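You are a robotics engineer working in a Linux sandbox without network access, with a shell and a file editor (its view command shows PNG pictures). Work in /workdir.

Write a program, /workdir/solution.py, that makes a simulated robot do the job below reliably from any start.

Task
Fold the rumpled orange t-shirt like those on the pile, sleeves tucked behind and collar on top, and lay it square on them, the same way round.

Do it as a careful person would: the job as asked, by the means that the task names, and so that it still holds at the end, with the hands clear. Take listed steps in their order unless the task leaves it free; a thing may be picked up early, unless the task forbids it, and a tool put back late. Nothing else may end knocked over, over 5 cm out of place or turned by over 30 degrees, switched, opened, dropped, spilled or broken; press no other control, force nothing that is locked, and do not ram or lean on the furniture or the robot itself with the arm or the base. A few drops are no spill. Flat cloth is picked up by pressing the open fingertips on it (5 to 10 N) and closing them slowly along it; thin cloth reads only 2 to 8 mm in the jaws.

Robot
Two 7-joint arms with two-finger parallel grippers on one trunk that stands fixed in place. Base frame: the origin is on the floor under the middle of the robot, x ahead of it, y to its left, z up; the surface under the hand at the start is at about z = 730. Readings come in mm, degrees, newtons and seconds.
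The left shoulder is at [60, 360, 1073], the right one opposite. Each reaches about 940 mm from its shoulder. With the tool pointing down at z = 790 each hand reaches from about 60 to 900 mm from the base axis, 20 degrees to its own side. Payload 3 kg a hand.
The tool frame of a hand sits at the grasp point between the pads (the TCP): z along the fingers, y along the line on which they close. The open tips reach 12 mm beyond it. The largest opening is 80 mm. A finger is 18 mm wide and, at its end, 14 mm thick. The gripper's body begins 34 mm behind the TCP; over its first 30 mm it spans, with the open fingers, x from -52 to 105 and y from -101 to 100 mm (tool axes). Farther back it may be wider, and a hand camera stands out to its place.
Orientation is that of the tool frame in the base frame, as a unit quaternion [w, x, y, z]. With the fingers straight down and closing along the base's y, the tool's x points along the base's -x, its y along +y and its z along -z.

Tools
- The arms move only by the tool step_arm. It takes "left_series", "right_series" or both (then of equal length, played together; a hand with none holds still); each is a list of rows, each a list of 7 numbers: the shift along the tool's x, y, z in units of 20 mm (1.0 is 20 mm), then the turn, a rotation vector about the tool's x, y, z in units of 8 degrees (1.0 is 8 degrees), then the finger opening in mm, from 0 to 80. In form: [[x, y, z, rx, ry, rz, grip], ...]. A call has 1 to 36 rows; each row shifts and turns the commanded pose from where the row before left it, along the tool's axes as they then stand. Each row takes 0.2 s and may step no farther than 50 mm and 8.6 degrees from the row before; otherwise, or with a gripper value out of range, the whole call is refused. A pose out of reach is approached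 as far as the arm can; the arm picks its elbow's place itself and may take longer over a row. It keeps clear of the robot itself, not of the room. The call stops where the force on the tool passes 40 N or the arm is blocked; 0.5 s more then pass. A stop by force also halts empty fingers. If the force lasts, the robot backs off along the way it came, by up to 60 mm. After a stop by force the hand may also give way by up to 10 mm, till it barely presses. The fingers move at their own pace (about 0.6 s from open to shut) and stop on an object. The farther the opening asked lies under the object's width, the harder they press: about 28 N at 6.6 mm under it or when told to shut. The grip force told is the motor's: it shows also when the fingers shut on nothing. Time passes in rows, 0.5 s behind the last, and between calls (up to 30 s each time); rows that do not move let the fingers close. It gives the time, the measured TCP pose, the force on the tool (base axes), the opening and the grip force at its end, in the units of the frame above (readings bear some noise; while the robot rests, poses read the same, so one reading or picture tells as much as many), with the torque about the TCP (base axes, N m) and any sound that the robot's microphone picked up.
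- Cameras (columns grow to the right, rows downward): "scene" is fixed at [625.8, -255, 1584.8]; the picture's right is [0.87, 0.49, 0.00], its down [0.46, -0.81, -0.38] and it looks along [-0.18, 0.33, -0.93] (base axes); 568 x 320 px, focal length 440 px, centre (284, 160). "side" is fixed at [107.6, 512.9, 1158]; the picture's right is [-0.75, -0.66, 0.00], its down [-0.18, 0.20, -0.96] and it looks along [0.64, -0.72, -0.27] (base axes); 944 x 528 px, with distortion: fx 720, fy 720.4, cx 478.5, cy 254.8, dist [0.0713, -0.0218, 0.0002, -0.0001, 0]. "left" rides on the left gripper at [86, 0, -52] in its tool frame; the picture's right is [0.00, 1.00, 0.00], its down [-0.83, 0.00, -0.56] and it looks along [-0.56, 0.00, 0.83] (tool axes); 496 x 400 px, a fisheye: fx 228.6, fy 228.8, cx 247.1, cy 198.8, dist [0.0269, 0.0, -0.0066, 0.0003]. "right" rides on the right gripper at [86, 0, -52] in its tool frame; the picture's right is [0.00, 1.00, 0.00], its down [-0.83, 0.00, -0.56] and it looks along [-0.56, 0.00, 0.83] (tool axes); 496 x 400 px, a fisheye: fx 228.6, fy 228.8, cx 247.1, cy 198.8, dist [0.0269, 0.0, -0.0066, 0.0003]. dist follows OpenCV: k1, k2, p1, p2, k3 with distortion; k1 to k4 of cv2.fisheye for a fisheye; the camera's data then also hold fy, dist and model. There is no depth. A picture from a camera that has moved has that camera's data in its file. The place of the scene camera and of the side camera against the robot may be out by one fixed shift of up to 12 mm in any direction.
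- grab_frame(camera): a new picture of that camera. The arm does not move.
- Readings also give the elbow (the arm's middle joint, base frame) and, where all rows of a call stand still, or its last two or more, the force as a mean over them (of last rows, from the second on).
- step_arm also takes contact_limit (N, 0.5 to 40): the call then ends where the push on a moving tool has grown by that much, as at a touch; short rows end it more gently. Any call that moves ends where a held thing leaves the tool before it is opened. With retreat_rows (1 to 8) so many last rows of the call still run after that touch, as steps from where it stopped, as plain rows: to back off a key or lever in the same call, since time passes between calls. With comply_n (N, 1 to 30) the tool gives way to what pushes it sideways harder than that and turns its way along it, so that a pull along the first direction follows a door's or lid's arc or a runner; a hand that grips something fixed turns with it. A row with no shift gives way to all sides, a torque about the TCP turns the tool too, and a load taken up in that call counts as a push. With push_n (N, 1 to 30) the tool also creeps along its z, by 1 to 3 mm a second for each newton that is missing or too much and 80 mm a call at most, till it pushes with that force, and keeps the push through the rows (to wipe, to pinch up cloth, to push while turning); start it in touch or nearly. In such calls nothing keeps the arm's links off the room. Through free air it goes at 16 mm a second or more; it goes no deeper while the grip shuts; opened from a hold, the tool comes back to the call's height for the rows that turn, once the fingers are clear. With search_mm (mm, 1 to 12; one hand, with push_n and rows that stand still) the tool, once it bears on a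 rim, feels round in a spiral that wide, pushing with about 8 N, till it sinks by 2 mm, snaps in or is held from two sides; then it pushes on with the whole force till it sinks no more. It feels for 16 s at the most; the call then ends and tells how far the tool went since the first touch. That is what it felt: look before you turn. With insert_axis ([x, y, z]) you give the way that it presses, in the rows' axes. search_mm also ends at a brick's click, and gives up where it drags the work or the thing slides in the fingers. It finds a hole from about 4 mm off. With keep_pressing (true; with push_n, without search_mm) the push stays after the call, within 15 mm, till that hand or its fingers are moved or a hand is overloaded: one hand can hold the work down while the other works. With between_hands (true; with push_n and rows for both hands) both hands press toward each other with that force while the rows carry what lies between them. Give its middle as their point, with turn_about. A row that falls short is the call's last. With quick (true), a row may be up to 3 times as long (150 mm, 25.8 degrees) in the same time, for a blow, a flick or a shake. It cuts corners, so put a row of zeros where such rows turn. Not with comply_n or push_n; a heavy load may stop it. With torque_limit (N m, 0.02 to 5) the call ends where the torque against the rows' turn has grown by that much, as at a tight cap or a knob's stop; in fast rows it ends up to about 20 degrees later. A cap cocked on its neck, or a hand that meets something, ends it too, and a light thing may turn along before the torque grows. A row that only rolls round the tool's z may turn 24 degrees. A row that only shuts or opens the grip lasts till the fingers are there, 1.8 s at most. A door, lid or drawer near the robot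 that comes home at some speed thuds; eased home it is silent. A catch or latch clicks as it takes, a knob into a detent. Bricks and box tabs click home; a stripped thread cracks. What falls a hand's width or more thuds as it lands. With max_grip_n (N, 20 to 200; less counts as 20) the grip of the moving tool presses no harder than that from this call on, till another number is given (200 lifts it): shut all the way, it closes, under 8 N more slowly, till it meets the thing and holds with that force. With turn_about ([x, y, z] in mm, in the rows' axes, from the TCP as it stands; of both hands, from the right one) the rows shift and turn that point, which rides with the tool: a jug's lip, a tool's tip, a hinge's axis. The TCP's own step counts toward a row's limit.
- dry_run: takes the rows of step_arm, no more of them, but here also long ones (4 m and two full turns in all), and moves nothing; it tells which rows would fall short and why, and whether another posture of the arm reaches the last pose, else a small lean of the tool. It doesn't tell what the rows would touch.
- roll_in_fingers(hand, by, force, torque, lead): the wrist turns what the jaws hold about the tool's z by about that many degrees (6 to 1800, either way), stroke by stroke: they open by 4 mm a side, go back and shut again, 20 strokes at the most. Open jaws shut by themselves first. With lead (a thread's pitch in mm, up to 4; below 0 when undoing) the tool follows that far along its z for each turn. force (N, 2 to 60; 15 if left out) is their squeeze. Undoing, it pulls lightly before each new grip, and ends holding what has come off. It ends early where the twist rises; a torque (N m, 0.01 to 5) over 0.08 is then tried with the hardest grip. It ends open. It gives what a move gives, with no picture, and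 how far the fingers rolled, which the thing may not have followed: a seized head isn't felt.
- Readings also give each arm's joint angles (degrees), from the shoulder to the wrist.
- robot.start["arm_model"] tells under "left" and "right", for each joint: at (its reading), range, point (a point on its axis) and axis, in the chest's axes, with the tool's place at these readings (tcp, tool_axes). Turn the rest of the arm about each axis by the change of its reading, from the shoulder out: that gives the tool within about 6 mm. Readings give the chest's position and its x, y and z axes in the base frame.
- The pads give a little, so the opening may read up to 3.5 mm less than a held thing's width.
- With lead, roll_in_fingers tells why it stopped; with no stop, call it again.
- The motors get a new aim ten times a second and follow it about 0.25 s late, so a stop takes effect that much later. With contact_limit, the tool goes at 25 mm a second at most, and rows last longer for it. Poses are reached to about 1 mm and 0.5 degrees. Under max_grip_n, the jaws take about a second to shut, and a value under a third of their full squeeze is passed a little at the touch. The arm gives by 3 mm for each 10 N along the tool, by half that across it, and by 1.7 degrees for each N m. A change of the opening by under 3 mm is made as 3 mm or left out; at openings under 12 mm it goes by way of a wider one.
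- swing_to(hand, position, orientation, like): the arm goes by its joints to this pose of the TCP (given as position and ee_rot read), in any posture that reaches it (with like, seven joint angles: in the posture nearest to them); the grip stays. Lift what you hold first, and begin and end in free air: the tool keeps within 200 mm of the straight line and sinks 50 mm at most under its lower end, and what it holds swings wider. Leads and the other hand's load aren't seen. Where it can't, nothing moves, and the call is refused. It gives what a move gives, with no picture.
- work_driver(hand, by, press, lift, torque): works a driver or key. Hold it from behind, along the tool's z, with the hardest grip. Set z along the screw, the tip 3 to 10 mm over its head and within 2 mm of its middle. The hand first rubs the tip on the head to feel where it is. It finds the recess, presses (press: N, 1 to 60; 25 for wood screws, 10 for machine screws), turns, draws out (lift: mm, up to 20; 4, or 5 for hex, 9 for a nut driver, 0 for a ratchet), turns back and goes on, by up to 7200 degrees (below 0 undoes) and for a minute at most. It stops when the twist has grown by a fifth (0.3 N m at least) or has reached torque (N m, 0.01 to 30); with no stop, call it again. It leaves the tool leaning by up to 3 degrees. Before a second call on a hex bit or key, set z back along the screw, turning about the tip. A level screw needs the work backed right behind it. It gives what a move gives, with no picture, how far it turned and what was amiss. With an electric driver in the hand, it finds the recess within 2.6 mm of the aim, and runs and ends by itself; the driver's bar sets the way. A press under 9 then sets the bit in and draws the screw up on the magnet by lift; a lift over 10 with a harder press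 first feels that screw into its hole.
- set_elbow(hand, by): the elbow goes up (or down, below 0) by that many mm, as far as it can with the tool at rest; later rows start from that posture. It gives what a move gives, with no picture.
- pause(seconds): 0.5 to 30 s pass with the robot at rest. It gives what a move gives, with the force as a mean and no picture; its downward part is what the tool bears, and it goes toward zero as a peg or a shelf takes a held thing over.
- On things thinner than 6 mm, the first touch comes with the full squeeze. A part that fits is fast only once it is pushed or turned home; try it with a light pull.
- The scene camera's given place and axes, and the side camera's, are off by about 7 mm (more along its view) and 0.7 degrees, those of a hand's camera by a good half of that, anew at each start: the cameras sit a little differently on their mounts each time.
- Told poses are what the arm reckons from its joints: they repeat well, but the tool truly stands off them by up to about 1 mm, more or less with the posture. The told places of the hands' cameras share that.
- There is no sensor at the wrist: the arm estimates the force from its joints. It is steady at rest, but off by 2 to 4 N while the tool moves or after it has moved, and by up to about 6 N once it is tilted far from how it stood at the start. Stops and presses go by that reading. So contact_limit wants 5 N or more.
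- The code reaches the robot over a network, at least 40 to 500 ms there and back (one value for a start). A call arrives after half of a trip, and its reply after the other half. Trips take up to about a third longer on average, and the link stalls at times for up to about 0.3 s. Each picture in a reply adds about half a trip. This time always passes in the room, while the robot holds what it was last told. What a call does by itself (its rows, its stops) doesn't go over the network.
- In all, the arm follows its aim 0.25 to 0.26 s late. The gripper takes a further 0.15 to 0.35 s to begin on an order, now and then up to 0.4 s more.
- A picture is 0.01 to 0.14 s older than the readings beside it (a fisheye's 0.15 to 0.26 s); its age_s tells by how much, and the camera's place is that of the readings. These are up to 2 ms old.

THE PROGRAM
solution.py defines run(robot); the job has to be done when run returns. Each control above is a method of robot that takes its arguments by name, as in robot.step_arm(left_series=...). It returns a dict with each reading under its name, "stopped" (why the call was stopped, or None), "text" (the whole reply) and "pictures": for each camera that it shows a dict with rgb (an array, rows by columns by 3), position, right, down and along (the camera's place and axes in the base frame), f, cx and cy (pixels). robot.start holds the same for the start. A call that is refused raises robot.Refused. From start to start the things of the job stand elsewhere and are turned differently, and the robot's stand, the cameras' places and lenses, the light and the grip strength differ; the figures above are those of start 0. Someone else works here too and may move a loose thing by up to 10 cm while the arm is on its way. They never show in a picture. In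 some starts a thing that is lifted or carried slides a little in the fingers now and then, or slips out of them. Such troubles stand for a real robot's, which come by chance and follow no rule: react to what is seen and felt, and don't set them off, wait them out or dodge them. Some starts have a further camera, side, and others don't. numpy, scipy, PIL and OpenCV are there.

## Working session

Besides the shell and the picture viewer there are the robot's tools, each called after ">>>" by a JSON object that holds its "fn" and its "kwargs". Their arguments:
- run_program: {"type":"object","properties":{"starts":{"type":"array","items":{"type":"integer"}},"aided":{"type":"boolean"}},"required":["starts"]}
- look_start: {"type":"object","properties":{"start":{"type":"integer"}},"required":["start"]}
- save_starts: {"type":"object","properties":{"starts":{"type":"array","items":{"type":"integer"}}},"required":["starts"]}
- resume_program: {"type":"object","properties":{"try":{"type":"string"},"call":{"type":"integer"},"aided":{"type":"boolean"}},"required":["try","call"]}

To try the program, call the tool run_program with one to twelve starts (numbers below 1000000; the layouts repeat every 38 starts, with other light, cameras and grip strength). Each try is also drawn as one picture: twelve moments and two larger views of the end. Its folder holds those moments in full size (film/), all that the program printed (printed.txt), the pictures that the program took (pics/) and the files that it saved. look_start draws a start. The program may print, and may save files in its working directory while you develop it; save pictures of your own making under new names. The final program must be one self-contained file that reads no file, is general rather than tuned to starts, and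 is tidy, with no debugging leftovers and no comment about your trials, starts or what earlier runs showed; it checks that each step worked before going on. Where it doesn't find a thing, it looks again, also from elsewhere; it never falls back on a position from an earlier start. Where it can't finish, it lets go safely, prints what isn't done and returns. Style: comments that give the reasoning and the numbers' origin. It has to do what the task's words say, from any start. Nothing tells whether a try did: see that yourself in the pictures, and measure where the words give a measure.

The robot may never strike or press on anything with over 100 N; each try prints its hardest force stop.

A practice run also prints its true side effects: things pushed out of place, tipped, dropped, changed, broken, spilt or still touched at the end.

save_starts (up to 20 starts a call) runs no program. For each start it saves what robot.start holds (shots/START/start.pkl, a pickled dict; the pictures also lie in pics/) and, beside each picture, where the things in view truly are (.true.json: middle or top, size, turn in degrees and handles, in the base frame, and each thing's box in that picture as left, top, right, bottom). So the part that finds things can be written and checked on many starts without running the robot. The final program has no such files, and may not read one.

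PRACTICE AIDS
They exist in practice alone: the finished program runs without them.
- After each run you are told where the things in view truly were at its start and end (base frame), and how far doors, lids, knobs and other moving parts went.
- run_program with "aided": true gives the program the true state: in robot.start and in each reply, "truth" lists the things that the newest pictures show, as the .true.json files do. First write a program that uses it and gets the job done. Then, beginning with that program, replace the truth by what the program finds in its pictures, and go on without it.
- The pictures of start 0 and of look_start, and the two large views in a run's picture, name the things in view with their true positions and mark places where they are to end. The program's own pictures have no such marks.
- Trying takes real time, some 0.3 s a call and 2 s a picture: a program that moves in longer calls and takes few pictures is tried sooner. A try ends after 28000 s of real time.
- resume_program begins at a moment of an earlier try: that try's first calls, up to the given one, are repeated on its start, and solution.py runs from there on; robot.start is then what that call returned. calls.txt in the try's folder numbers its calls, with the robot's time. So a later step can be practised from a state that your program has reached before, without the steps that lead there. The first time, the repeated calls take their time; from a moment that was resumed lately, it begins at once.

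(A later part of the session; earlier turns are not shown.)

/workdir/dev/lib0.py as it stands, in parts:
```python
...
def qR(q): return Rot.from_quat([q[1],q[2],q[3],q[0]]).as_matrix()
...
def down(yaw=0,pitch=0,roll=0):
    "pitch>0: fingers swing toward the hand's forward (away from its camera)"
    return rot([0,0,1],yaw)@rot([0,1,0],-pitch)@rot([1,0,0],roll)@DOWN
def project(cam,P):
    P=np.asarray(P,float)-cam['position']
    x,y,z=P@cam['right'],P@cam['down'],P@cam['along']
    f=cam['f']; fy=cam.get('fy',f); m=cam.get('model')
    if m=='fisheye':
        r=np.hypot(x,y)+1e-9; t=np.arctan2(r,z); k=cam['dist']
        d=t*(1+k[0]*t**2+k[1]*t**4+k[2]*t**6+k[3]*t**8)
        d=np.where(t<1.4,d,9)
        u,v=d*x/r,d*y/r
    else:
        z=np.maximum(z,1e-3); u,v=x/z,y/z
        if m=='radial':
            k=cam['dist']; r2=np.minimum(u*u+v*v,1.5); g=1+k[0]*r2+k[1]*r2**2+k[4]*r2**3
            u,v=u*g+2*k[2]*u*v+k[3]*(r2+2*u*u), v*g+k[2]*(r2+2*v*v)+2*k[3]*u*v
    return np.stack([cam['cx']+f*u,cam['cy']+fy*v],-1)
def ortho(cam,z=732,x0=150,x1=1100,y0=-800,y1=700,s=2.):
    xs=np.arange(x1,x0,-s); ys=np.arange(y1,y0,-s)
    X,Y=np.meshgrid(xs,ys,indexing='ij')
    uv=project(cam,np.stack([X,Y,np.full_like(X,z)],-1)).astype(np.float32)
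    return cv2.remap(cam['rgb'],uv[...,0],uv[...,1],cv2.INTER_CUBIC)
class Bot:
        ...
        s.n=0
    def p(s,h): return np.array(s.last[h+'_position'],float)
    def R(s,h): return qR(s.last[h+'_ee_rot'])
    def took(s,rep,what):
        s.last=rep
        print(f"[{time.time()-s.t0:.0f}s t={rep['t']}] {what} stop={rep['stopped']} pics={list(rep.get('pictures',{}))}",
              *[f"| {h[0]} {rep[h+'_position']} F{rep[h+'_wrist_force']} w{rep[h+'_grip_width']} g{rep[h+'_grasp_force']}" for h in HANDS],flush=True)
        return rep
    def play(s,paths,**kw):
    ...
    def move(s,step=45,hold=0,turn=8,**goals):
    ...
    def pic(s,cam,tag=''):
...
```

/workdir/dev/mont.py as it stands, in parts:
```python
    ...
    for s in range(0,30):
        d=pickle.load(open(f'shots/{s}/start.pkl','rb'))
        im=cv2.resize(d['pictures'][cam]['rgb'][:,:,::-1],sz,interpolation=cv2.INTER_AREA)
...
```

View /workdir/view/a.jpg

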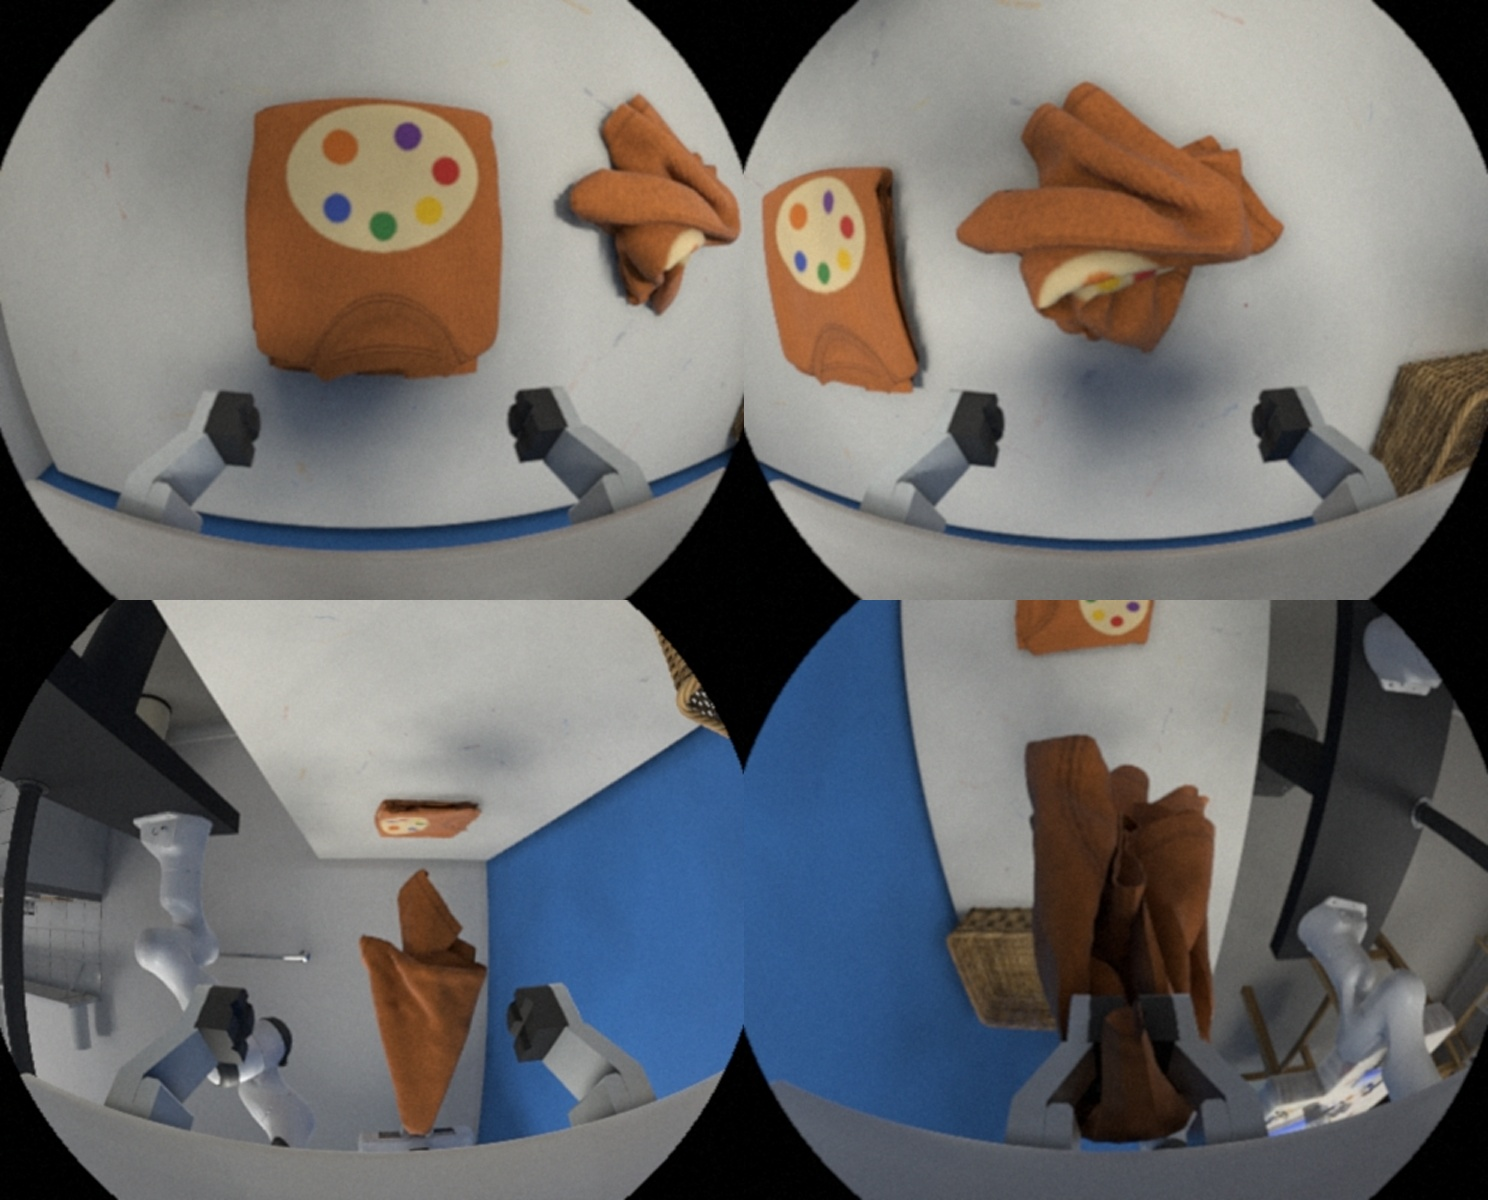

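View /workdir/view/b.jpg

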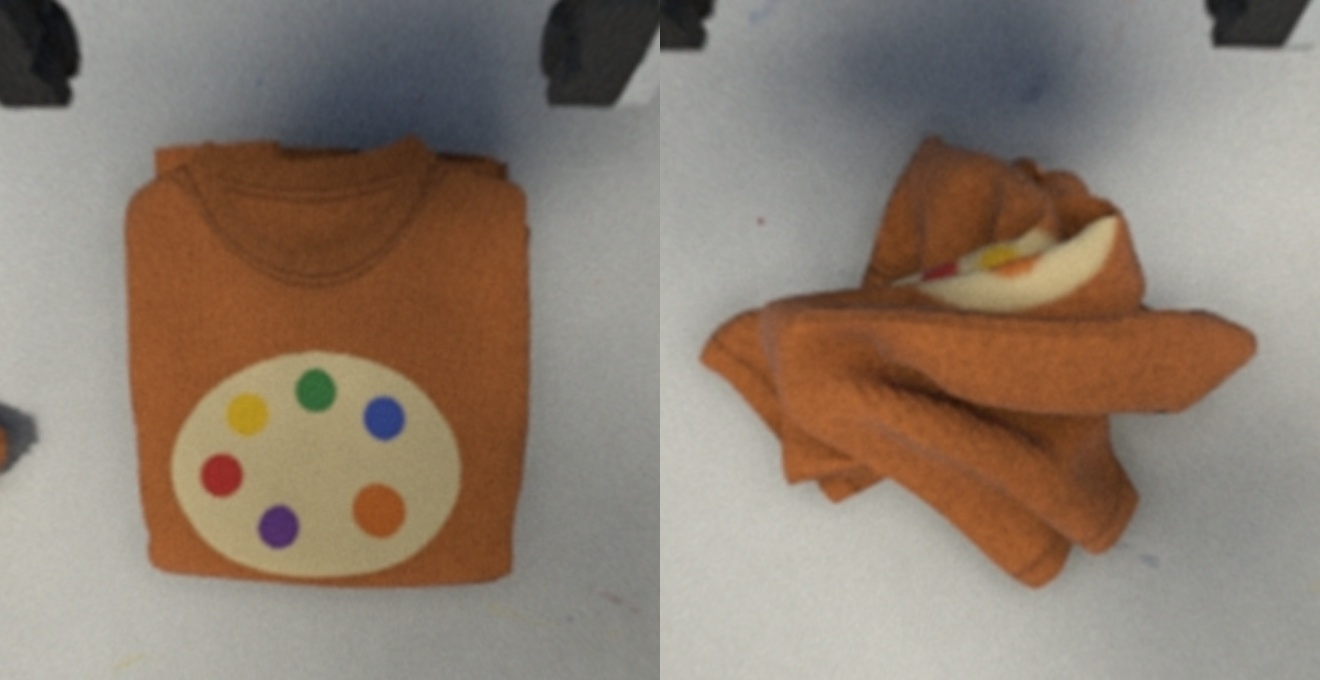

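View /workdir/view/c.jpg

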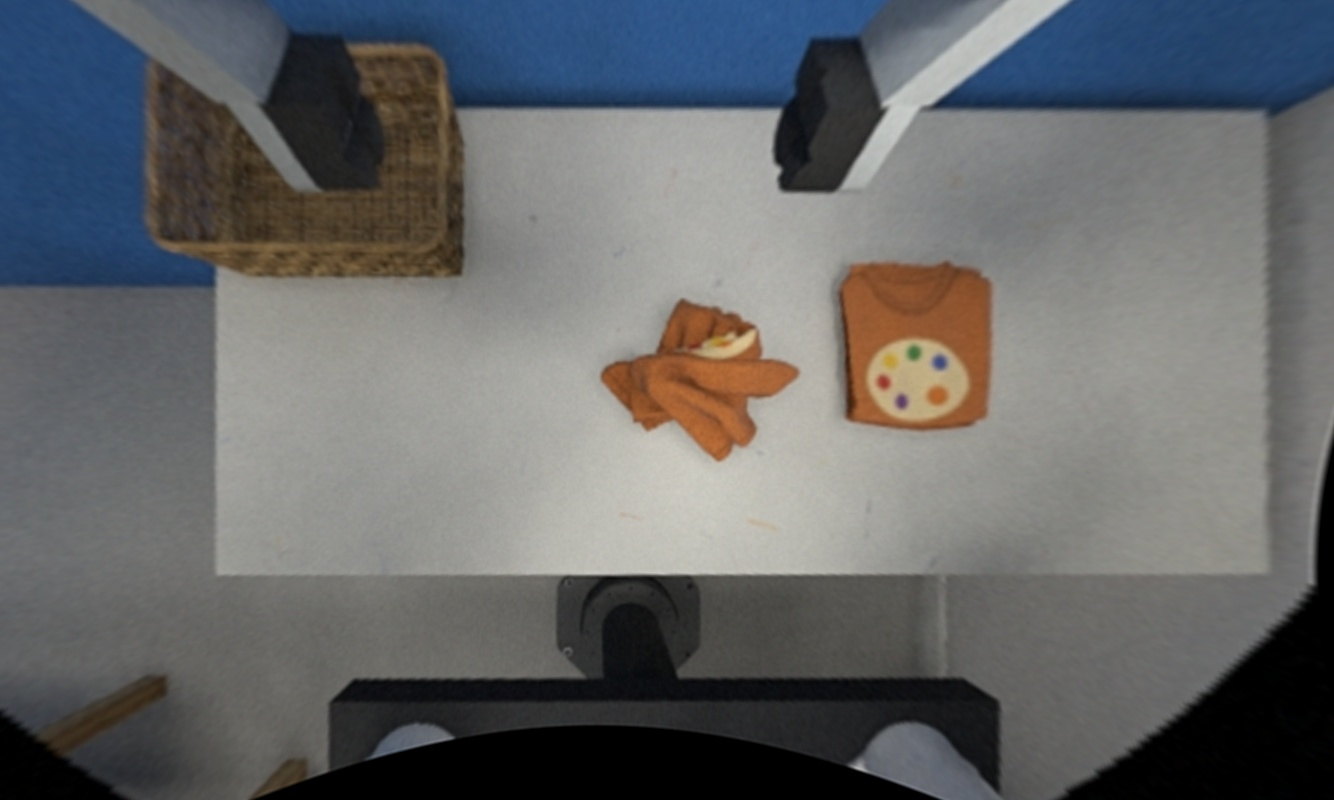

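```bash
cd /workdir; cat > dev/v2.py <<'E'
import sys; sys.path.insert(0,'dev')
from lib0 import *
import json,glob
ims=[]
for s in range(38):
    d=pickle.load(open(f'shots/{s}/start.pkl','rb'))
    o=[ortho(d['pictures'][c],730,100,1150,-1000,850,6.) for c in ('left','right')]
    h=o[0].shape[1]//2-25
    im=np.hstack([o[0][:,:h],o[1][:,h:]])[:,:,::-1].copy()
    cv2.putText(im,str(s),(5,20),0,0.7,(0,255,0),2)
    ims.append(im)
    if s<38: print(s,[ (round(d['pictures'][c]['f']),d['pictures'][c].get('model'),np.round(qR(d[c+'_ee_rot']).T@(d['pictures'][c]['position']-d[c+'_position'])).tolist(), np.round(qR(d[c+'_ee_rot']).T@d['pictures'][c]['along'],2).tolist()) for c in ('left','right')], d['left_position'],d['right_position'])
while len(ims)%6: ims.append(ims[0]*0)
cv2.imwrite('view/a.jpg',np.vstack([np.hstack(ims[i:i+6]) for i in range(0,len(ims),6)]))
E
python3 dev/v2.py | cut -c1-200 | head -12
```

```text
0 [(229, 'fisheye', [85.0, 1.0, -52.0], [-0.56, 0.0, 0.83]), (229, 'fisheye', [88.0, -0.0, -52.0], [-0.56, 0.0, 0.83])] [592.8, 198.4, 1058.6] [508.8, -249.8, 1008.8]
1 [(229, 'fisheye', [88.0, -1.0, -52.0], [-0.56, -0.0, 0.83]), (229, 'fisheye', [85.0, 0.0, -52.0], [-0.56, 0.0, 0.83])] [514.4, 235.2, 1042.1] [566.3, -249.6, 1079.4]
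2 [(229, 'fisheye', [85.0, -0.0, -52.0], [-0.56, 0.0, 0.83]), (229, 'fisheye', [87.0, 1.0, -52.0], [-0.56, -0.0, 0.83])] [429.2, 320.9, 1070.9] [556.7, -175.8, 1045.0]
3 [(229, 'fisheye', [85.0, -0.0, -52.0], [-0.56, 0.0, 0.83]), (229, 'fisheye', [88.0, 1.0, -52.0], [-0.56, -0.0, 0.83])] [593.8, 146.2, 1058.7] [411.8, -336.9, 1067.8]
4 [(229, 'fisheye', [87.0, 1.0, -52.0], [-0.56, 0.0, 0.83]), (229, 'fisheye', [86.0, -1.0, -52.0], [-0.56, 0.0, 0.83])] [605.8, 155.3, 1085.8] [480.4, -301.2, 1087.9]
5 [(229, 'fisheye', [88.0, 0.0, -52.0], [-0.56, 0.0, 0.83]), (229, 'fisheye', [84.0, -1.0, -50.0], [-0.56, 0.0, 0.83])] [603.1, 122.6, 1071.9] [475.3, -372.9, 1011.9]
6 [(229, 'fisheye', [86.0, -1.0, -52.0], [-0.56, -0.0, 0.83]), (229, 'fisheye', [86.0, 2.0, -52.0], [-0.56, -0.0, 0.83])] [407.8, -46.7, 1083.3] [491.8, -472.4, 1080.9]
7 [(229, 'fisheye', [87.0, 1.0, -52.0], [-0.56, -0.0, 0.83]), (229, 'fisheye', [86.0, -1.0, -52.0], [-0.56, -0.0, 0.83])] [640.3, 276.7, 1090.0] [483.3, -267.1, 1030.8]
8 [(229, 'fisheye', [85.0, -1.0, -52.0], [-0.56, -0.0, 0.83]), (229, 'fisheye', [88.0, 1.0, -52.0], [-0.56, -0.0, 0.83])] [603.7, 276.4, 1009.8] [537.5, -215.9, 990.9]
9 [(229, 'fisheye', [86.0, 1.0, -52.0], [-0.56, -0.0, 0.83]), (229, 'fisheye', [88.0, -0.0, -52.0], [-0.56, -0.0, 0.83])] [515.4, 243.8, 1014.1] [553.8, -239.1, 1021.4]
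10 [(229, 'fisheye', [85.0, -0.0, -52.0], [-0.56, -0.0, 0.83]), (229, 'fisheye', [88.0, 1.0, -52.0], [-0.56, -0.0, 0.83])] [536.8, 280.1, 995.9] [625.9, -112.4, 1023.1]
11 [(229, 'fisheye', [85.0, 0.0, -52.0], [-0.56, -0.0, 0.83]), (229, 'fisheye', [88.0, 0.0, -52.0], [-0.56, -0.0, 0.83])] [529.8, 281.0, 1090.2] [647.0, -253.0, 1014.4]
```

View /workdir/view/a.jpg

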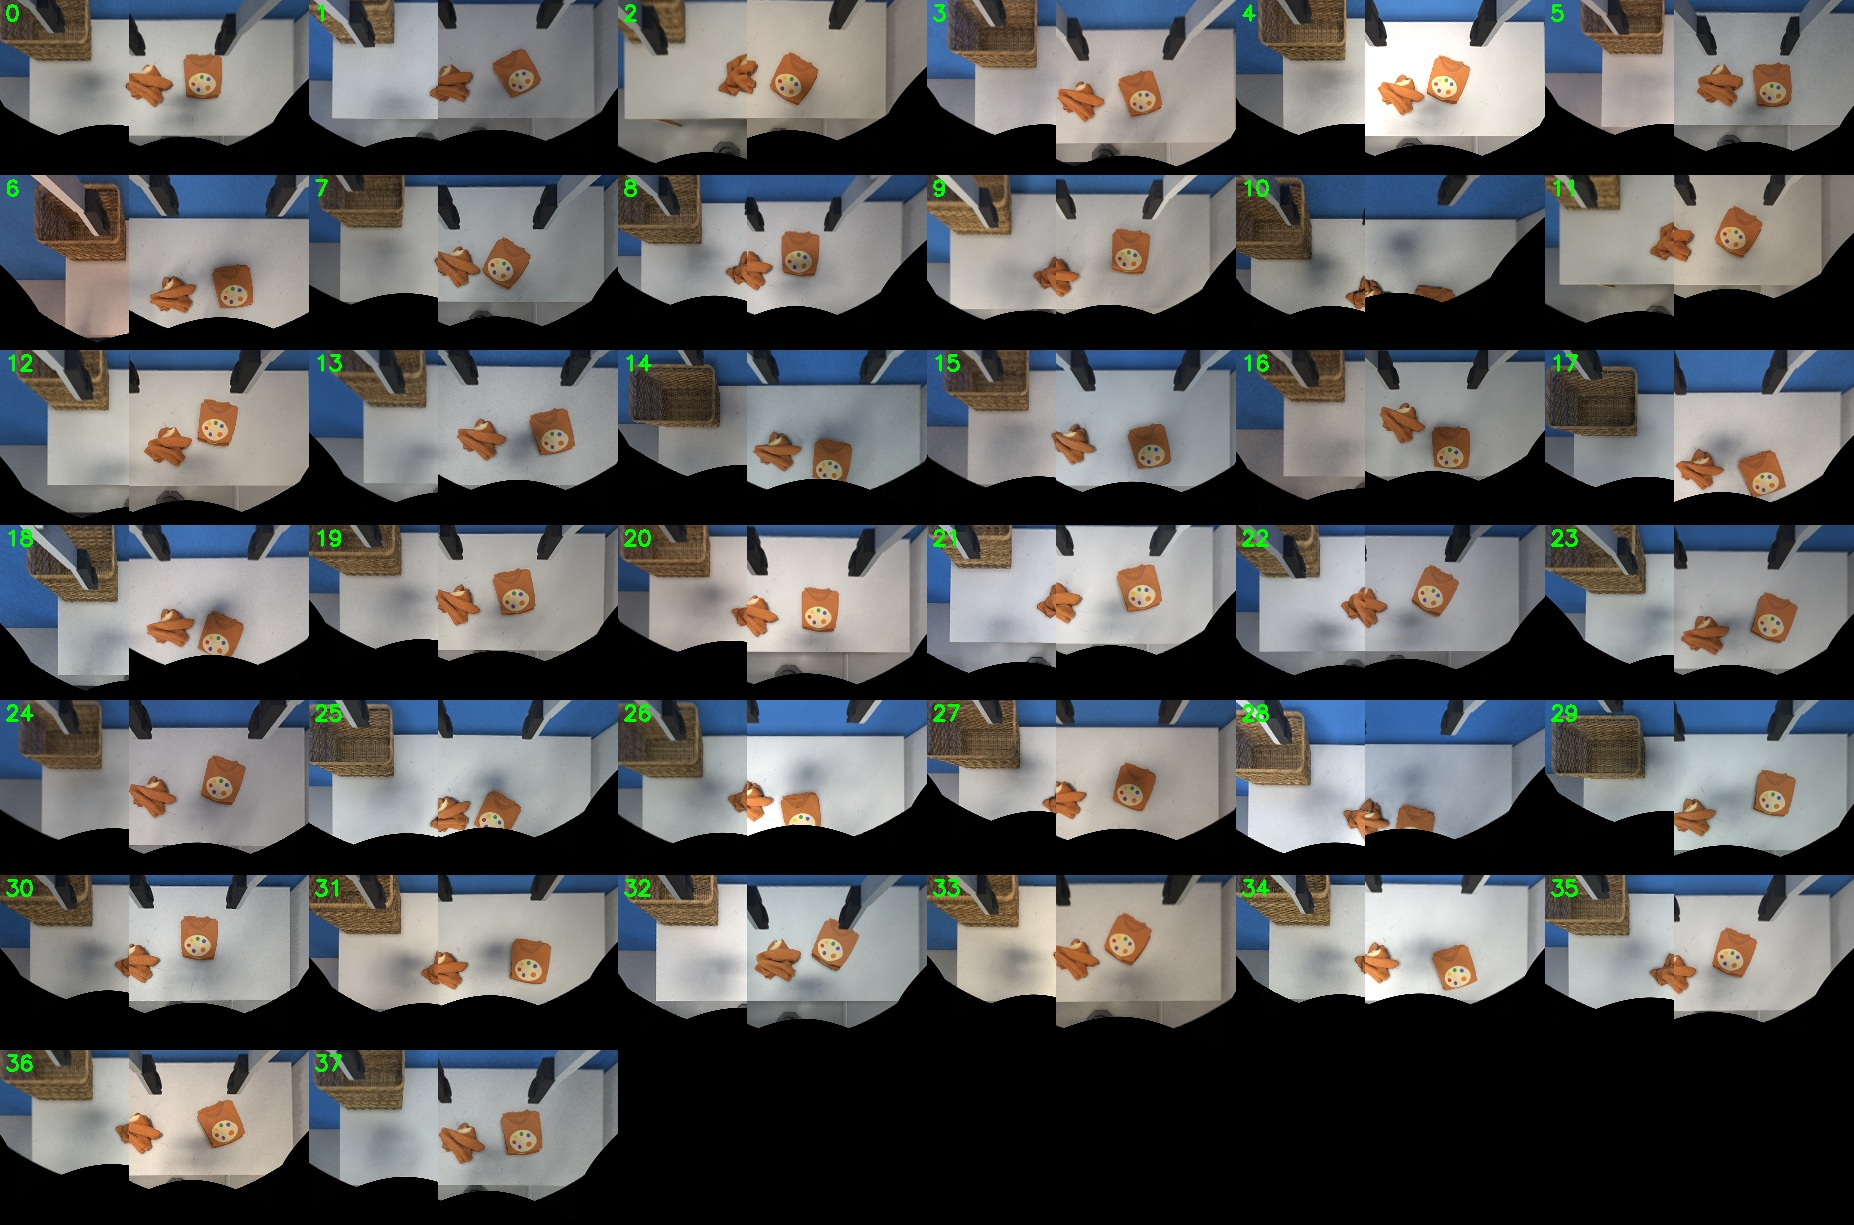

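```bash
cd /workdir; cat > dev/v3.py <<'E'
import sys; sys.path.insert(0,'dev')
from lib0 import *
import json,glob
def white(rgb):
    f=rgb.reshape(-1,3).astype(np.float32)+1
    v=f.mean(1); sat=(f.max(1)-f.min(1))/f.max(1)
    ok=(sat<0.3)&(v>70)&(f.max(1)<250)
    ok&=v>=np.percentile(v[ok],50)
    return np.median(f[ok],0)
ims=[]
for s in range(38):
    d=pickle.load(open(f'shots/{s}/start.pkl','rb'))
    out=[]
    for c in ('left','right'):
        rgb=d['pictures'][c]['rgb']; w=white(rgb)
        f=(cv2.GaussianBlur(rgb.astype(np.float32),(0,0),1)+3)/(w+3)
        a=np.log(f[...,0]/f[...,1]); b=np.log(f[...,1]/f[...,2])
        m=(a+b>0.45)&(f.mean(2)>0.12)
        n,lab,st,ce=cv2.connectedComponentsWithStats(cv2.erode(m.astype(np.uint8),np.ones((5,5))))
        out.append(f'{c} {w.astype(int)} '+' '.join(f'[{st[i,4]} a{np.percentile(a[lab==i],[5,50,95]).astype(float).round(2)} b{np.percentile(b[lab==i],[5,50,95]).astype(float).round(2)}]' for i in range(1,n) if st[i,4]>1500))
    if s%3==0: print(s,*out,sep='\n   ')
E
python3 dev/v3.py
```

```text
0
   left [179 178 173] [6894 a[0.45 0.51 0.57] b[0.42 0.55 0.61]] [2028 a[0.42 0.45 0.6 ] b[0.35 0.41 0.66]] [6898 a[0.19 0.22 0.25] b[0.3  0.36 0.42]]
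   right [176 175 168] [7020 a[0.48 0.51 0.55] b[0.45 0.57 0.61]] [6066 a[0.43 0.48 0.54] b[0.4  0.49 0.61]] [2694 a[0.18 0.21 0.25] b[0.3  0.34 0.39]]
3
   left [187 181 180] [8187 a[0.45 0.51 0.57] b[0.39 0.54 0.62]] [2099 a[0.44 0.47 0.57] b[0.36 0.42 0.6 ]] [8642 a[0.19 0.23 0.26] b[0.28 0.36 0.42]]
   right [188 178 171] [4683 a[0.47 0.52 0.57] b[0.46 0.58 0.64]] [4987 a[0.46 0.5  0.54] b[0.45 0.52 0.61]] [2100 a[0.19 0.22 0.25] b[0.29 0.35 0.4 ]]
6
   left [194 166 152] [7633 a[0.46 0.52 0.58] b[0.41 0.57 0.65]] [2389 a[0.43 0.47 0.61] b[0.35 0.41 0.67]] [5070 a[0.19 0.23 0.27] b[0.29 0.37 0.43]]
   right [177 172 167] [6026 a[0.47 0.53 0.57] b[0.44 0.57 0.62]] [8744 a[0.48 0.51 0.53] b[0.48 0.54 0.59]] [2226 a[0.19 0.22 0.25] b[0.28 0.32 0.39]]
9
   left [189 182 175] [9690 a[0.45 0.51 0.55] b[0.4  0.55 0.62]] [4334 a[0.18 0.22 0.24] b[0.31 0.39 0.43]]
   right [183 178 170] [6013 a[0.46 0.52 0.58] b[0.41 0.57 0.64]] [6727 a[0.46 0.5  0.55] b[0.43 0.5  0.62]]
12
   left [189 188 180] [5157 a[0.47 0.52 0.56] b[0.44 0.56 0.61]] [1507 a[0.37 0.44 0.54] b[0.33 0.4  0.57]] [2393 a[0.19 0.22 0.25] b[0.31 0.36 0.41]]
   right [181 173 162] [6521 a[0.49 0.52 0.57] b[0.46 0.59 0.63]] [3374 a[0.42 0.48 0.56] b[0.4  0.48 0.62]] [2717 a[0.19 0.23 0.26] b[0.3  0.35 0.41]]
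15
   left [175 171 169] [7104 a[0.47 0.52 0.57] b[0.42 0.55 0.61]] [6051 a[0.19 0.22 0.25] b[0.29 0.35 0.4 ]]
   right [166 174 180] [8632 a[0.47 0.5  0.52] b[0.48 0.52 0.57]] [4447 a[0.44 0.52 0.57] b[0.37 0.55 0.61]] [1750 a[0.19 0.21 0.23] b[0.29 0.33 0.38]]
18
   left [190 193 194] [2265 a[0.4  0.46 0.55] b[0.29 0.4  0.56]] [5645 a[0.46 0.51 0.57] b[0.41 0.55 0.62]] [4081 a[0.18 0.21 0.25] b[0.3  0.36 0.41]]
   right [195 191 190] [12137 a[0.47 0.51 0.53] b[0.48 0.54 0.58]] [8076 a[0.47 0.52 0.56] b[0.44 0.56 0.61]] [2368 a[0.18 0.21 0.24] b[0.29 0.33 0.37]]
21
   left [197 199 206] [4963 a[0.44 0.5  0.56] b[0.42 0.54 0.6 ]] [3651 a[0.18 0.22 0.25] b[0.3  0.36 0.41]]
   right [208 206 205] [5942 a[0.45 0.49 0.54] b[0.44 0.56 0.61]] [5962 a[0.44 0.47 0.5 ] b[0.43 0.49 0.57]] [1785 a[0.18 0.2  0.23] b[0.29 0.34 0.39]]
24
   left [154 153 153] [6033 a[0.47 0.53 0.57] b[0.43 0.56 0.62]] [7689 a[0.19 0.21 0.25] b[0.28 0.34 0.4 ]]
   right [167 163 165] [5151 a[0.47 0.53 0.57] b[0.44 0.57 0.62]] [5017 a[0.46 0.5  0.55] b[0.44 0.51 0.61]] [2033 a[0.19 0.21 0.24] b[0.28 0.34 0.39]]
27
   left [198 195 191] [10834 a[0.4  0.49 0.56] b[0.35 0.51 0.61]] [9235 a[0.18 0.21 0.25] b[0.29 0.34 0.4 ]]
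   right [190 181 172] [4438 a[0.46 0.5  0.55] b[0.45 0.57 0.62]] [7028 a[0.48 0.51 0.53] b[0.48 0.54 0.59]]
30
   left [171 169 164] [11284 a[0.42 0.51 0.57] b[0.39 0.55 0.63]] [1767 a[0.38 0.43 0.58] b[0.3  0.37 0.63]] [6594 a[0.18 0.22 0.25] b[0.31 0.37 0.42]]
   right [187 189 186] [4640 a[0.47 0.5  0.55] b[0.43 0.55 0.61]] [5245 a[0.45 0.49 0.54] b[0.42 0.5  0.6 ]] [1933 a[0.19 0.22 0.25] b[0.29 0.34 0.4 ]]
33
   left [222 210 189] [8111 a[0.44 0.5  0.57] b[0.42 0.56 0.63]] [1553 a[0.32 0.42 0.55] b[0.29 0.38 0.59]] [5798 a[0.18 0.22 0.25] b[0.31 0.37 0.43]]
   right [171 161 147] [4334 a[0.47 0.51 0.55] b[0.49 0.59 0.65]] [3936 a[0.42 0.48 0.54] b[0.44 0.52 0.61]] [2427 a[0.19 0.22 0.25] b[0.31 0.36 0.42]]
36
   left [197 198 191] [8850 a[0.44 0.5  0.55] b[0.42 0.56 0.62]] [6032 a[0.18 0.21 0.24] b[0.3  0.36 0.41]]
   right [207 195 181] [5087 a[0.45 0.5  0.55] b[0.43 0.56 0.63]] [5930 a[0.45 0.48 0.53] b[0.44 0.51 0.59]] [2150 a[0.19 0.22 0.26] b[0.29 0.34 0.41]]
```

```bash
cd /workdir; cat >> dev/lib0.py <<'E'
def white(rgb):
    f=rgb.reshape(-1,3).astype(np.float32)+1
    v=f.mean(1); sat=(f.max(1)-f.min(1))/f.max(1)
    ok=(sat<0.3)&(v>70)&(f.max(1)<250)
    ok&=v>=np.percentile(v[ok],50)
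    return np.median(f[ok],0)
def orange(rgb,w):
    f=(cv2.GaussianBlur(rgb.astype(np.float32),(0,0),0.7)+3)/(w+3)
    return (np.log(f[...,0]/f[...,1])>0.33)&(f[...,1]>f[...,2]*1.1)&(f[...,0]>0.15)
def blobs(cam,z=734):
    o=ortho(cam,z); m=orange(o,white(cam['rgb']))
    cs,_=cv2.findContours(m.astype(np.uint8),cv2.RETR_EXTERNAL,cv2.CHAIN_APPROX_NONE)
    return [np.stack([1100-2.*c[:,0,1],700-2.*c[:,0,0]],1) for c in cs if cv2.contourArea(c)*4>3000]
def yaw_for(h,d):
    "yaw at which the jaws close across direction d"
    a=np.degrees(np.arctan2(d[1],d[0])); mid=-40 if h=='left' else 40
    return (a-mid+90)%180-90+mid
def pinch(b,spots,w=50):
    b.move(**{h:[([*p,830],down(y),w),([*p,752],)] for h,(p,y) in spots.items()})
    b.move(**{h:([*p,741],) for h,(p,y) in spots.items()},step=4)
    b.play({h:[(b.p(h),b.R(h),g) for g in np.linspace(w,0,7)[1:].tolist()+[0,0]] for h in spots},push_n=6)
def shirt(rep): return [t for t in rep['truth'] if t['name']=='orange t-shirt'][0]
E
cat dev/lib0.py > solution.py; cat >> solution.py <<'E'
def run(robot):
    b=Bot(robot)
    t=shirt(robot.start); c=np.array(t['centre'][:2]); p=np.array(t['own_corners'][3][:2])
    d=(p-c)/np.linalg.norm(p-c)
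    b.move(right=([500,-400,1050],))
    pinch(b,{'left':(p-15*d,yaw_for('left',d))})
    b.move(left=[([*p,900],),([570,80,1420],down(-60))],right=([560,-300,1000],down(90,50)),hold=3)
    b.pic('right','hang'); b.pic('side','hang')
    b.move(left=[([570,80,1330],),([570,250,1130],),([570,480,960],down(-90))],right=([570,-30,1050],down(90,-20)))
    cam=b.pic('right','tail'); b.pic('side','tail')
    bl=min(blobs(cam),key=lambda c:np.linalg.norm(c-[570,200],axis=1).min())
    tip=bl[np.argmax(np.linalg.norm(bl-b.p('left')[:2],axis=1)*(bl[:,1]<300))]
    near=bl[np.linalg.norm(bl-tip,axis=1)<50]; d=tip-near.mean(0); d/=np.linalg.norm(d)
    print('tip',tip,d)
    pinch(b,{'right':(tip-15*d,yaw_for('right',d))})
    b.move(left=[(None,),([700,330,1200],)],right=[([*tip,850],),([700,-170,1200],down(90))])
    b.move(left=([700,480,1200],),contact_limit=6)
    b.pic('side','diag'); b.pic('left','diag'); b.pic('right','diag')
    l,r=b.p('left'),b.p('right')
    b.move(left=[(l+[0,-10,-130],),([450,l[1]-10,800],),([420,l[1]-10,760],)],right=[(r+[0,0,-130],),([450,r[1],800],),([420,r[1],760],)])
    b.move(right=(None,None,60),hold=3)
    b.move(right=[(b.p('right')+[0,0,100],),([600,50,1220],down(0,-15),80)])
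    b.pic('right','laid'); b.pic('side','laid')
E
```

```text
(no output)
```

>>> {"fn": "run_program", "kwargs": {"starts": [0,9,22], "aided": true}}

```text
start 0: the program crashed; ended at 32 s after 13 calls; force stops 0; side effects: shirt is still touched; picture: runs/005_start0/film.png
truly, at the start (base frame, mm): orange t-shirt middle [641.0, -54.0, 756.0], its own corners (two of the hem, then the upper outer ends) [[585.0, -73.0, 736.0], [614.0, -28.0, 732.0], [649.0, -88.0, 731.0], [650.0, 91.0, 737.0]], the middle of its top edge [684.0, -19.0, 732.0], 20% lying open; folded orange t-shirt middle [686.0, -355.0, 761.0], turned -89.0 degrees; folded orange t-shirt middle [684.0, -363.0, 740.0], turned -92.0 degrees
truly, at the end (base frame, mm): orange t-shirt middle [616.0, 200.0, 1081.0], its own corners (two of the hem, then the upper outer ends) [[599.0, 252.0, 994.0], [587.0, 201.0, 815.0], [645.0, 277.0, 900.0], [564.0, 93.0, 1335.0]], the middle of its top edge [584.0, 219.0, 1135.0], 13% lying open; wash basket middle [895.0, 460.0, 795.0], turned -90.0 degrees
049.0], [500.0, 135.0, 941.0], [575.0, -43.0, 924.0]], 'top_z': 1394.0, 'own_corners': [[610.0, 43.0, 1001.0], [545.0, 61.0, 838.0], [630.0, 80.0, 890.0], [566.0, 94.0, 1391.0]], 'lies_open': 0.13, 'neck': [537.0, 126.0, 1145.0]}
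[136s] pic side hang
[155s t=26.2] step 22 {} stop=None pics=[] | l [571.2, 79.9, 1330.8] F[0.2, -1.2, -2.0] w3.3 g28.1 | r [568.4, -39.3, 1049.0] F[2.4, 0.4, 0.8] w79.9 g0.1
   truth {'centre': [592.0, 72.0, 1041.0], 'corners': [[649.0, 108.0, 929.0], [550.0, 157.0, 834.0], [514.0, 14.0, 871.0], [641.0, -33.0, 881.0]], 'top_z': 1338.0, 'own_corners': [[566.0, 31.0, 952.0], [559.0, 112.0, 786.0], [643.0, 54.0, 838.0], [564.0, 93.0, 1335.0]], 'lies_open': 0.12, 'neck': [588.0, 146.0, 1091.0]}
[158s] pic right tail
   truth {'centre': [588.0, 74.0, 1040.0], 'corners': [[640.0, 118.0, 929.0], [541.0, 153.0, 842.0], [512.0, 0.0, 864.0], [642.0, -22.0, 878.0]], 'top_z': 1338.0, 'own_corners': [[569.0, 32.0, 951.0], [545.0, 104.0, 786.0], [640.0, 67.0, 837.0], [564.0, 93.0, 1335.0]], 'lies_open': 0.12, 'neck': [581.0, 151.0, 1092.0]}
[166s] pic side tail
tip [762. 292.] [0.83565403 0.54925617]
[183s t=29.9] step 12 {} stop=None pics=[] | l [571.3, 79.9, 1331.1] F[0.3, -0.7, -1.6] w3.3 g28.6 | r [662.3, 130.8, 933.8] F[1.3, -1.4, 1.7] w50.2 g0.1
[192s t=31.2] step 36 {} stop=None pics=[] | l [571.3, 79.8, 1331.0] F[0.3, -0.7, -1.8] w3.3 g27.9 | r [662.0, 131.7, 931.4] F[1.2, 0.7, 0.8] w50.2 g0.0
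Traceback (most recent call last):
  File "solution.py", line 120, in run
    pinch(b,{'right':(tip-15*d,yaw_for('right',d))})
    ~~~~~^^^^^^^^^^^^^^^^^^^^^^^^^^^^^^^^^^^^^^^^^^^
  File "solution.py", line 103, in pinch
    b.move(**{h:([*p,741],) for h,(p,y) in spots.items()},step=4)
    ~~~~~~^^^^^^^^^^^^^^^^^^^^^^^^^^^^^^^^^^^^^^^^^^^^^^^^^^^^^^^
  File "solution.py", line 75, in move
    return s.play(paths,**kw)
           ~~~~~~^^^^^^^^^^^^
  File "solution.py", line 57, in play
    rep=s.took(s.r.step_arm(**a,**kw),f'step {len(rows)} {kw}')
               ~~~~~~~~~~~~^^^^^^^^^^
Refused: row 1 steps farther than a row can; nothing moved

start 9: the program crashed; ended at 29 s after 13 calls; force stops 0; side effects: shirt is still touched; picture: runs/005_start9/film.png
truly, at the start (base frame, mm): orange t-shirt middle [545.0, 66.0, 756.0], its own corners (two of the hem, then the upper outer ends) [[488.0, 49.0, 736.0], [519.0, 93.0, 732.0], [551.0, 32.0, 731.0], [558.0, 212.0, 737.0]], the middle of its top edge [589.0, 101.0, 732.0], 21% lying open; folded orange t-shirt middle [682.0, -355.0, 761.0], turned -95.0 degrees; folded orange t-shirt middle [679.0, -369.0, 740.0], turned -98.0 degrees
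truly, at the end (base frame, mm): orange t-shirt middle [664.0, 184.0, 1100.0], its own corners (two of the hem, then the upper outer ends) [[619.0, 221.0, 983.0], [673.0, 247.0, 848.0], [721.0, 201.0, 920.0], [564.0, 92.0, 1339.0]], the middle of its top edge [610.0, 197.0, 1131.0], 14% lying open
.0], [484.0, 62.0, 920.0], [665.0, -23.0, 941.0]], 'top_z': 1400.0, 'own_corners': [[594.0, 115.0, 1004.0], [544.0, 54.0, 841.0], [612.0, 85.0, 892.0], [562.0, 97.0, 1397.0]], 'lies_open': 0.11, 'neck': [531.0, 109.0, 1143.0]}
[112s] pic side hang
[140s t=22.2] step 22 {} stop=None pics=[] | l [569.7, 79.6, 1336.3] F[1.2, -1.7, -1.1] w3.1 g30.0 | r [568.6, -30.8, 1049.5] F[0.9, -0.5, -0.3] w80.1 g0.1
   truth {'centre': [592.0, 89.0, 1049.0], 'corners': [[685.0, 50.0, 885.0], [514.0, 163.0, 903.0], [478.0, 98.0, 839.0], [661.0, 5.0, 912.0]], 'top_z': 1343.0, 'own_corners': [[613.0, 118.0, 956.0], [512.0, 96.0, 795.0], [626.0, 105.0, 844.0], [564.0, 92.0, 1340.0]], 'lies_open': 0.12, 'neck': [548.0, 143.0, 1100.0]}
[143s] pic right tail
   truth {'centre': [600.0, 88.0, 1049.0], 'corners': [[701.0, 35.0, 889.0], [517.0, 163.0, 902.0], [496.0, 121.0, 859.0], [666.0, -3.0, 915.0]], 'top_z': 1343.0, 'own_corners': [[622.0, 114.0, 956.0], [549.0, 119.0, 794.0], [645.0, 100.0, 845.0], [564.0, 92.0, 1340.0]], 'lies_open': 0.11, 'neck': [551.0, 141.0, 1099.0]}
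[147s] pic side tail
tip [814. 298.] [0.70113995 0.71302368]
[172s t=25.9] step 13 {} stop=None pics=[] | l [569.6, 79.7, 1336.0] F[0.1, -0.6, -0.2] w3.1 g29.7 | r [671.0, 108.5, 953.6] F[0.3, -0.1, -1.7] w50.0 g0.1
[182s t=28.0] step 36 {} stop=None pics=[] | l [569.4, 79.7, 1335.9] F[0.7, -1.2, 0.6] w3.1 g30.5 | r [670.0, 109.8, 950.5] F[0.5, 0.0, -0.3] w50.0 g0.1
Traceback (most recent call last):
  File "solution.py", line 120, in run
    pinch(b,{'right':(tip-15*d,yaw_for('right',d))})
    ~~~~~^^^^^^^^^^^^^^^^^^^^^^^^^^^^^^^^^^^^^^^^^^^
  File "solution.py", line 103, in pinch
    b.move(**{h:([*p,741],) for h,(p,y) in spots.items()},step=4)
    ~~~~~~^^^^^^^^^^^^^^^^^^^^^^^^^^^^^^^^^^^^^^^^^^^^^^^^^^^^^^^
  File "solution.py", line 75, in move
    return s.play(paths,**kw)
           ~~~~~~^^^^^^^^^^^^
  File "solution.py", line 57, in play
    rep=s.took(s.r.step_arm(**a,**kw),f'step {len(rows)} {kw}')
               ~~~~~~~~~~~~^^^^^^^^^^
Refused: row 1 steps farther than a row can; nothing moved

start 22: the program crashed; ended at 24 s after 13 calls; force stops 0; side effects: shirt is still touched; picture: runs/005_start22/film.png
truly, at the start (base frame, mm): orange t-shirt middle [662.0, 72.0, 756.0], its own corners (two of the hem, then the upper outer ends) [[604.0, 57.0, 736.0], [636.0, 100.0, 732.0], [667.0, 38.0, 731.0], [680.0, 217.0, 737.0]], the middle of its top edge [707.0, 105.0, 732.0], 21% lying open; folded orange t-shirt middle [746.0, -331.0, 761.0], turned -117.0 degrees; folded orange t-shirt middle [741.0, -333.0, 740.0], turned -119.0 degrees
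truly, at the end (base frame, mm): orange t-shirt middle [631.0, 192.0, 1079.0], its own corners (two of the hem, then the upper outer ends) [[563.0, 240.0, 986.0], [590.0, 256.0, 832.0], [657.0, 253.0, 893.0], [564.0, 91.0, 1333.0]], the middle of its top edge [584.0, 205.0, 1134.0], 12% lying open
, [493.0, 114.0, 939.0], [618.0, -26.0, 922.0]], 'top_z': 1394.0, 'own_corners': [[574.0, 157.0, 1007.0], [563.0, 72.0, 838.0], [613.0, 93.0, 888.0], [568.0, 98.0, 1391.0]], 'lies_open': 0.12, 'neck': [552.0, 133.0, 1143.0]}
[85s] pic side hang
[110s t=19.6] step 22 {} stop=None pics=[] | l [570.1, 78.3, 1329.7] F[1.1, -0.5, 0.0] w3.2 g30.9 | r [568.4, -40.3, 1048.3] F[-1.3, -0.9, -1.6] w79.9 g0.1
   truth {'centre': [592.0, 68.0, 1040.0], 'corners': [[699.0, 0.0, 885.0], [563.0, 153.0, 1145.0], [495.0, 111.0, 840.0], [622.0, -28.0, 894.0]], 'top_z': 1336.0, 'own_corners': [[589.0, 126.0, 947.0], [542.0, 95.0, 785.0], [635.0, 58.0, 834.0], [564.0, 91.0, 1333.0]], 'lies_open': 0.12, 'neck': [567.0, 137.0, 1086.0]}
[112s] pic right tail
   truth {'centre': [590.0, 69.0, 1040.0], 'corners': [[699.0, 11.0, 883.0], [568.0, 156.0, 1033.0], [491.0, 116.0, 849.0], [598.0, -24.0, 881.0]], 'top_z': 1336.0, 'own_corners': [[588.0, 134.0, 948.0], [534.0, 86.0, 785.0], [629.0, 62.0, 834.0], [564.0, 91.0, 1333.0]], 'lies_open': 0.13, 'neck': [566.0, 140.0, 1088.0]}
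[115s] pic side tail
tip [804. 298.] [ 0.8606851  -0.50913766]
[146s t=23.2] step 18 {} stop=None pics=[] | l [570.2, 78.4, 1329.5] F[-0.1, 1.0, -1.4] w3.2 g30.5 | r [662.3, 105.0, 954.2] F[-0.6, 0.7, 0.6] w50.0 g0.0
[154s t=24.2] step 36 {} stop=None pics=[] | l [570.2, 78.5, 1329.3] F[-0.2, 1.1, -1.5] w3.2 g30.5 | r [662.0, 106.1, 951.2] F[0.3, 0.7, 0.2] w50.0 g0.0
Traceback (most recent call last):
  File "solution.py", line 120, in run
    pinch(b,{'right':(tip-15*d,yaw_for('right',d))})
    ~~~~~^^^^^^^^^^^^^^^^^^^^^^^^^^^^^^^^^^^^^^^^^^^
  File "solution.py", line 103, in pinch
    b.move(**{h:([*p,741],) for h,(p,y) in spots.items()},step=4)
    ~~~~~~^^^^^^^^^^^^^^^^^^^^^^^^^^^^^^^^^^^^^^^^^^^^^^^^^^^^^^^
  File "solution.py", line 75, in move
    return s.play(paths,**kw)
           ~~~~~~^^^^^^^^^^^^
  File "solution.py", line 57, in play
    rep=s.took(s.r.step_arm(**a,**kw),f'step {len(rows)} {kw}')
               ~~~~~~~~~~~~^^^^^^^^^^
Refused: row 1 steps farther than a row can; nothing moved
```

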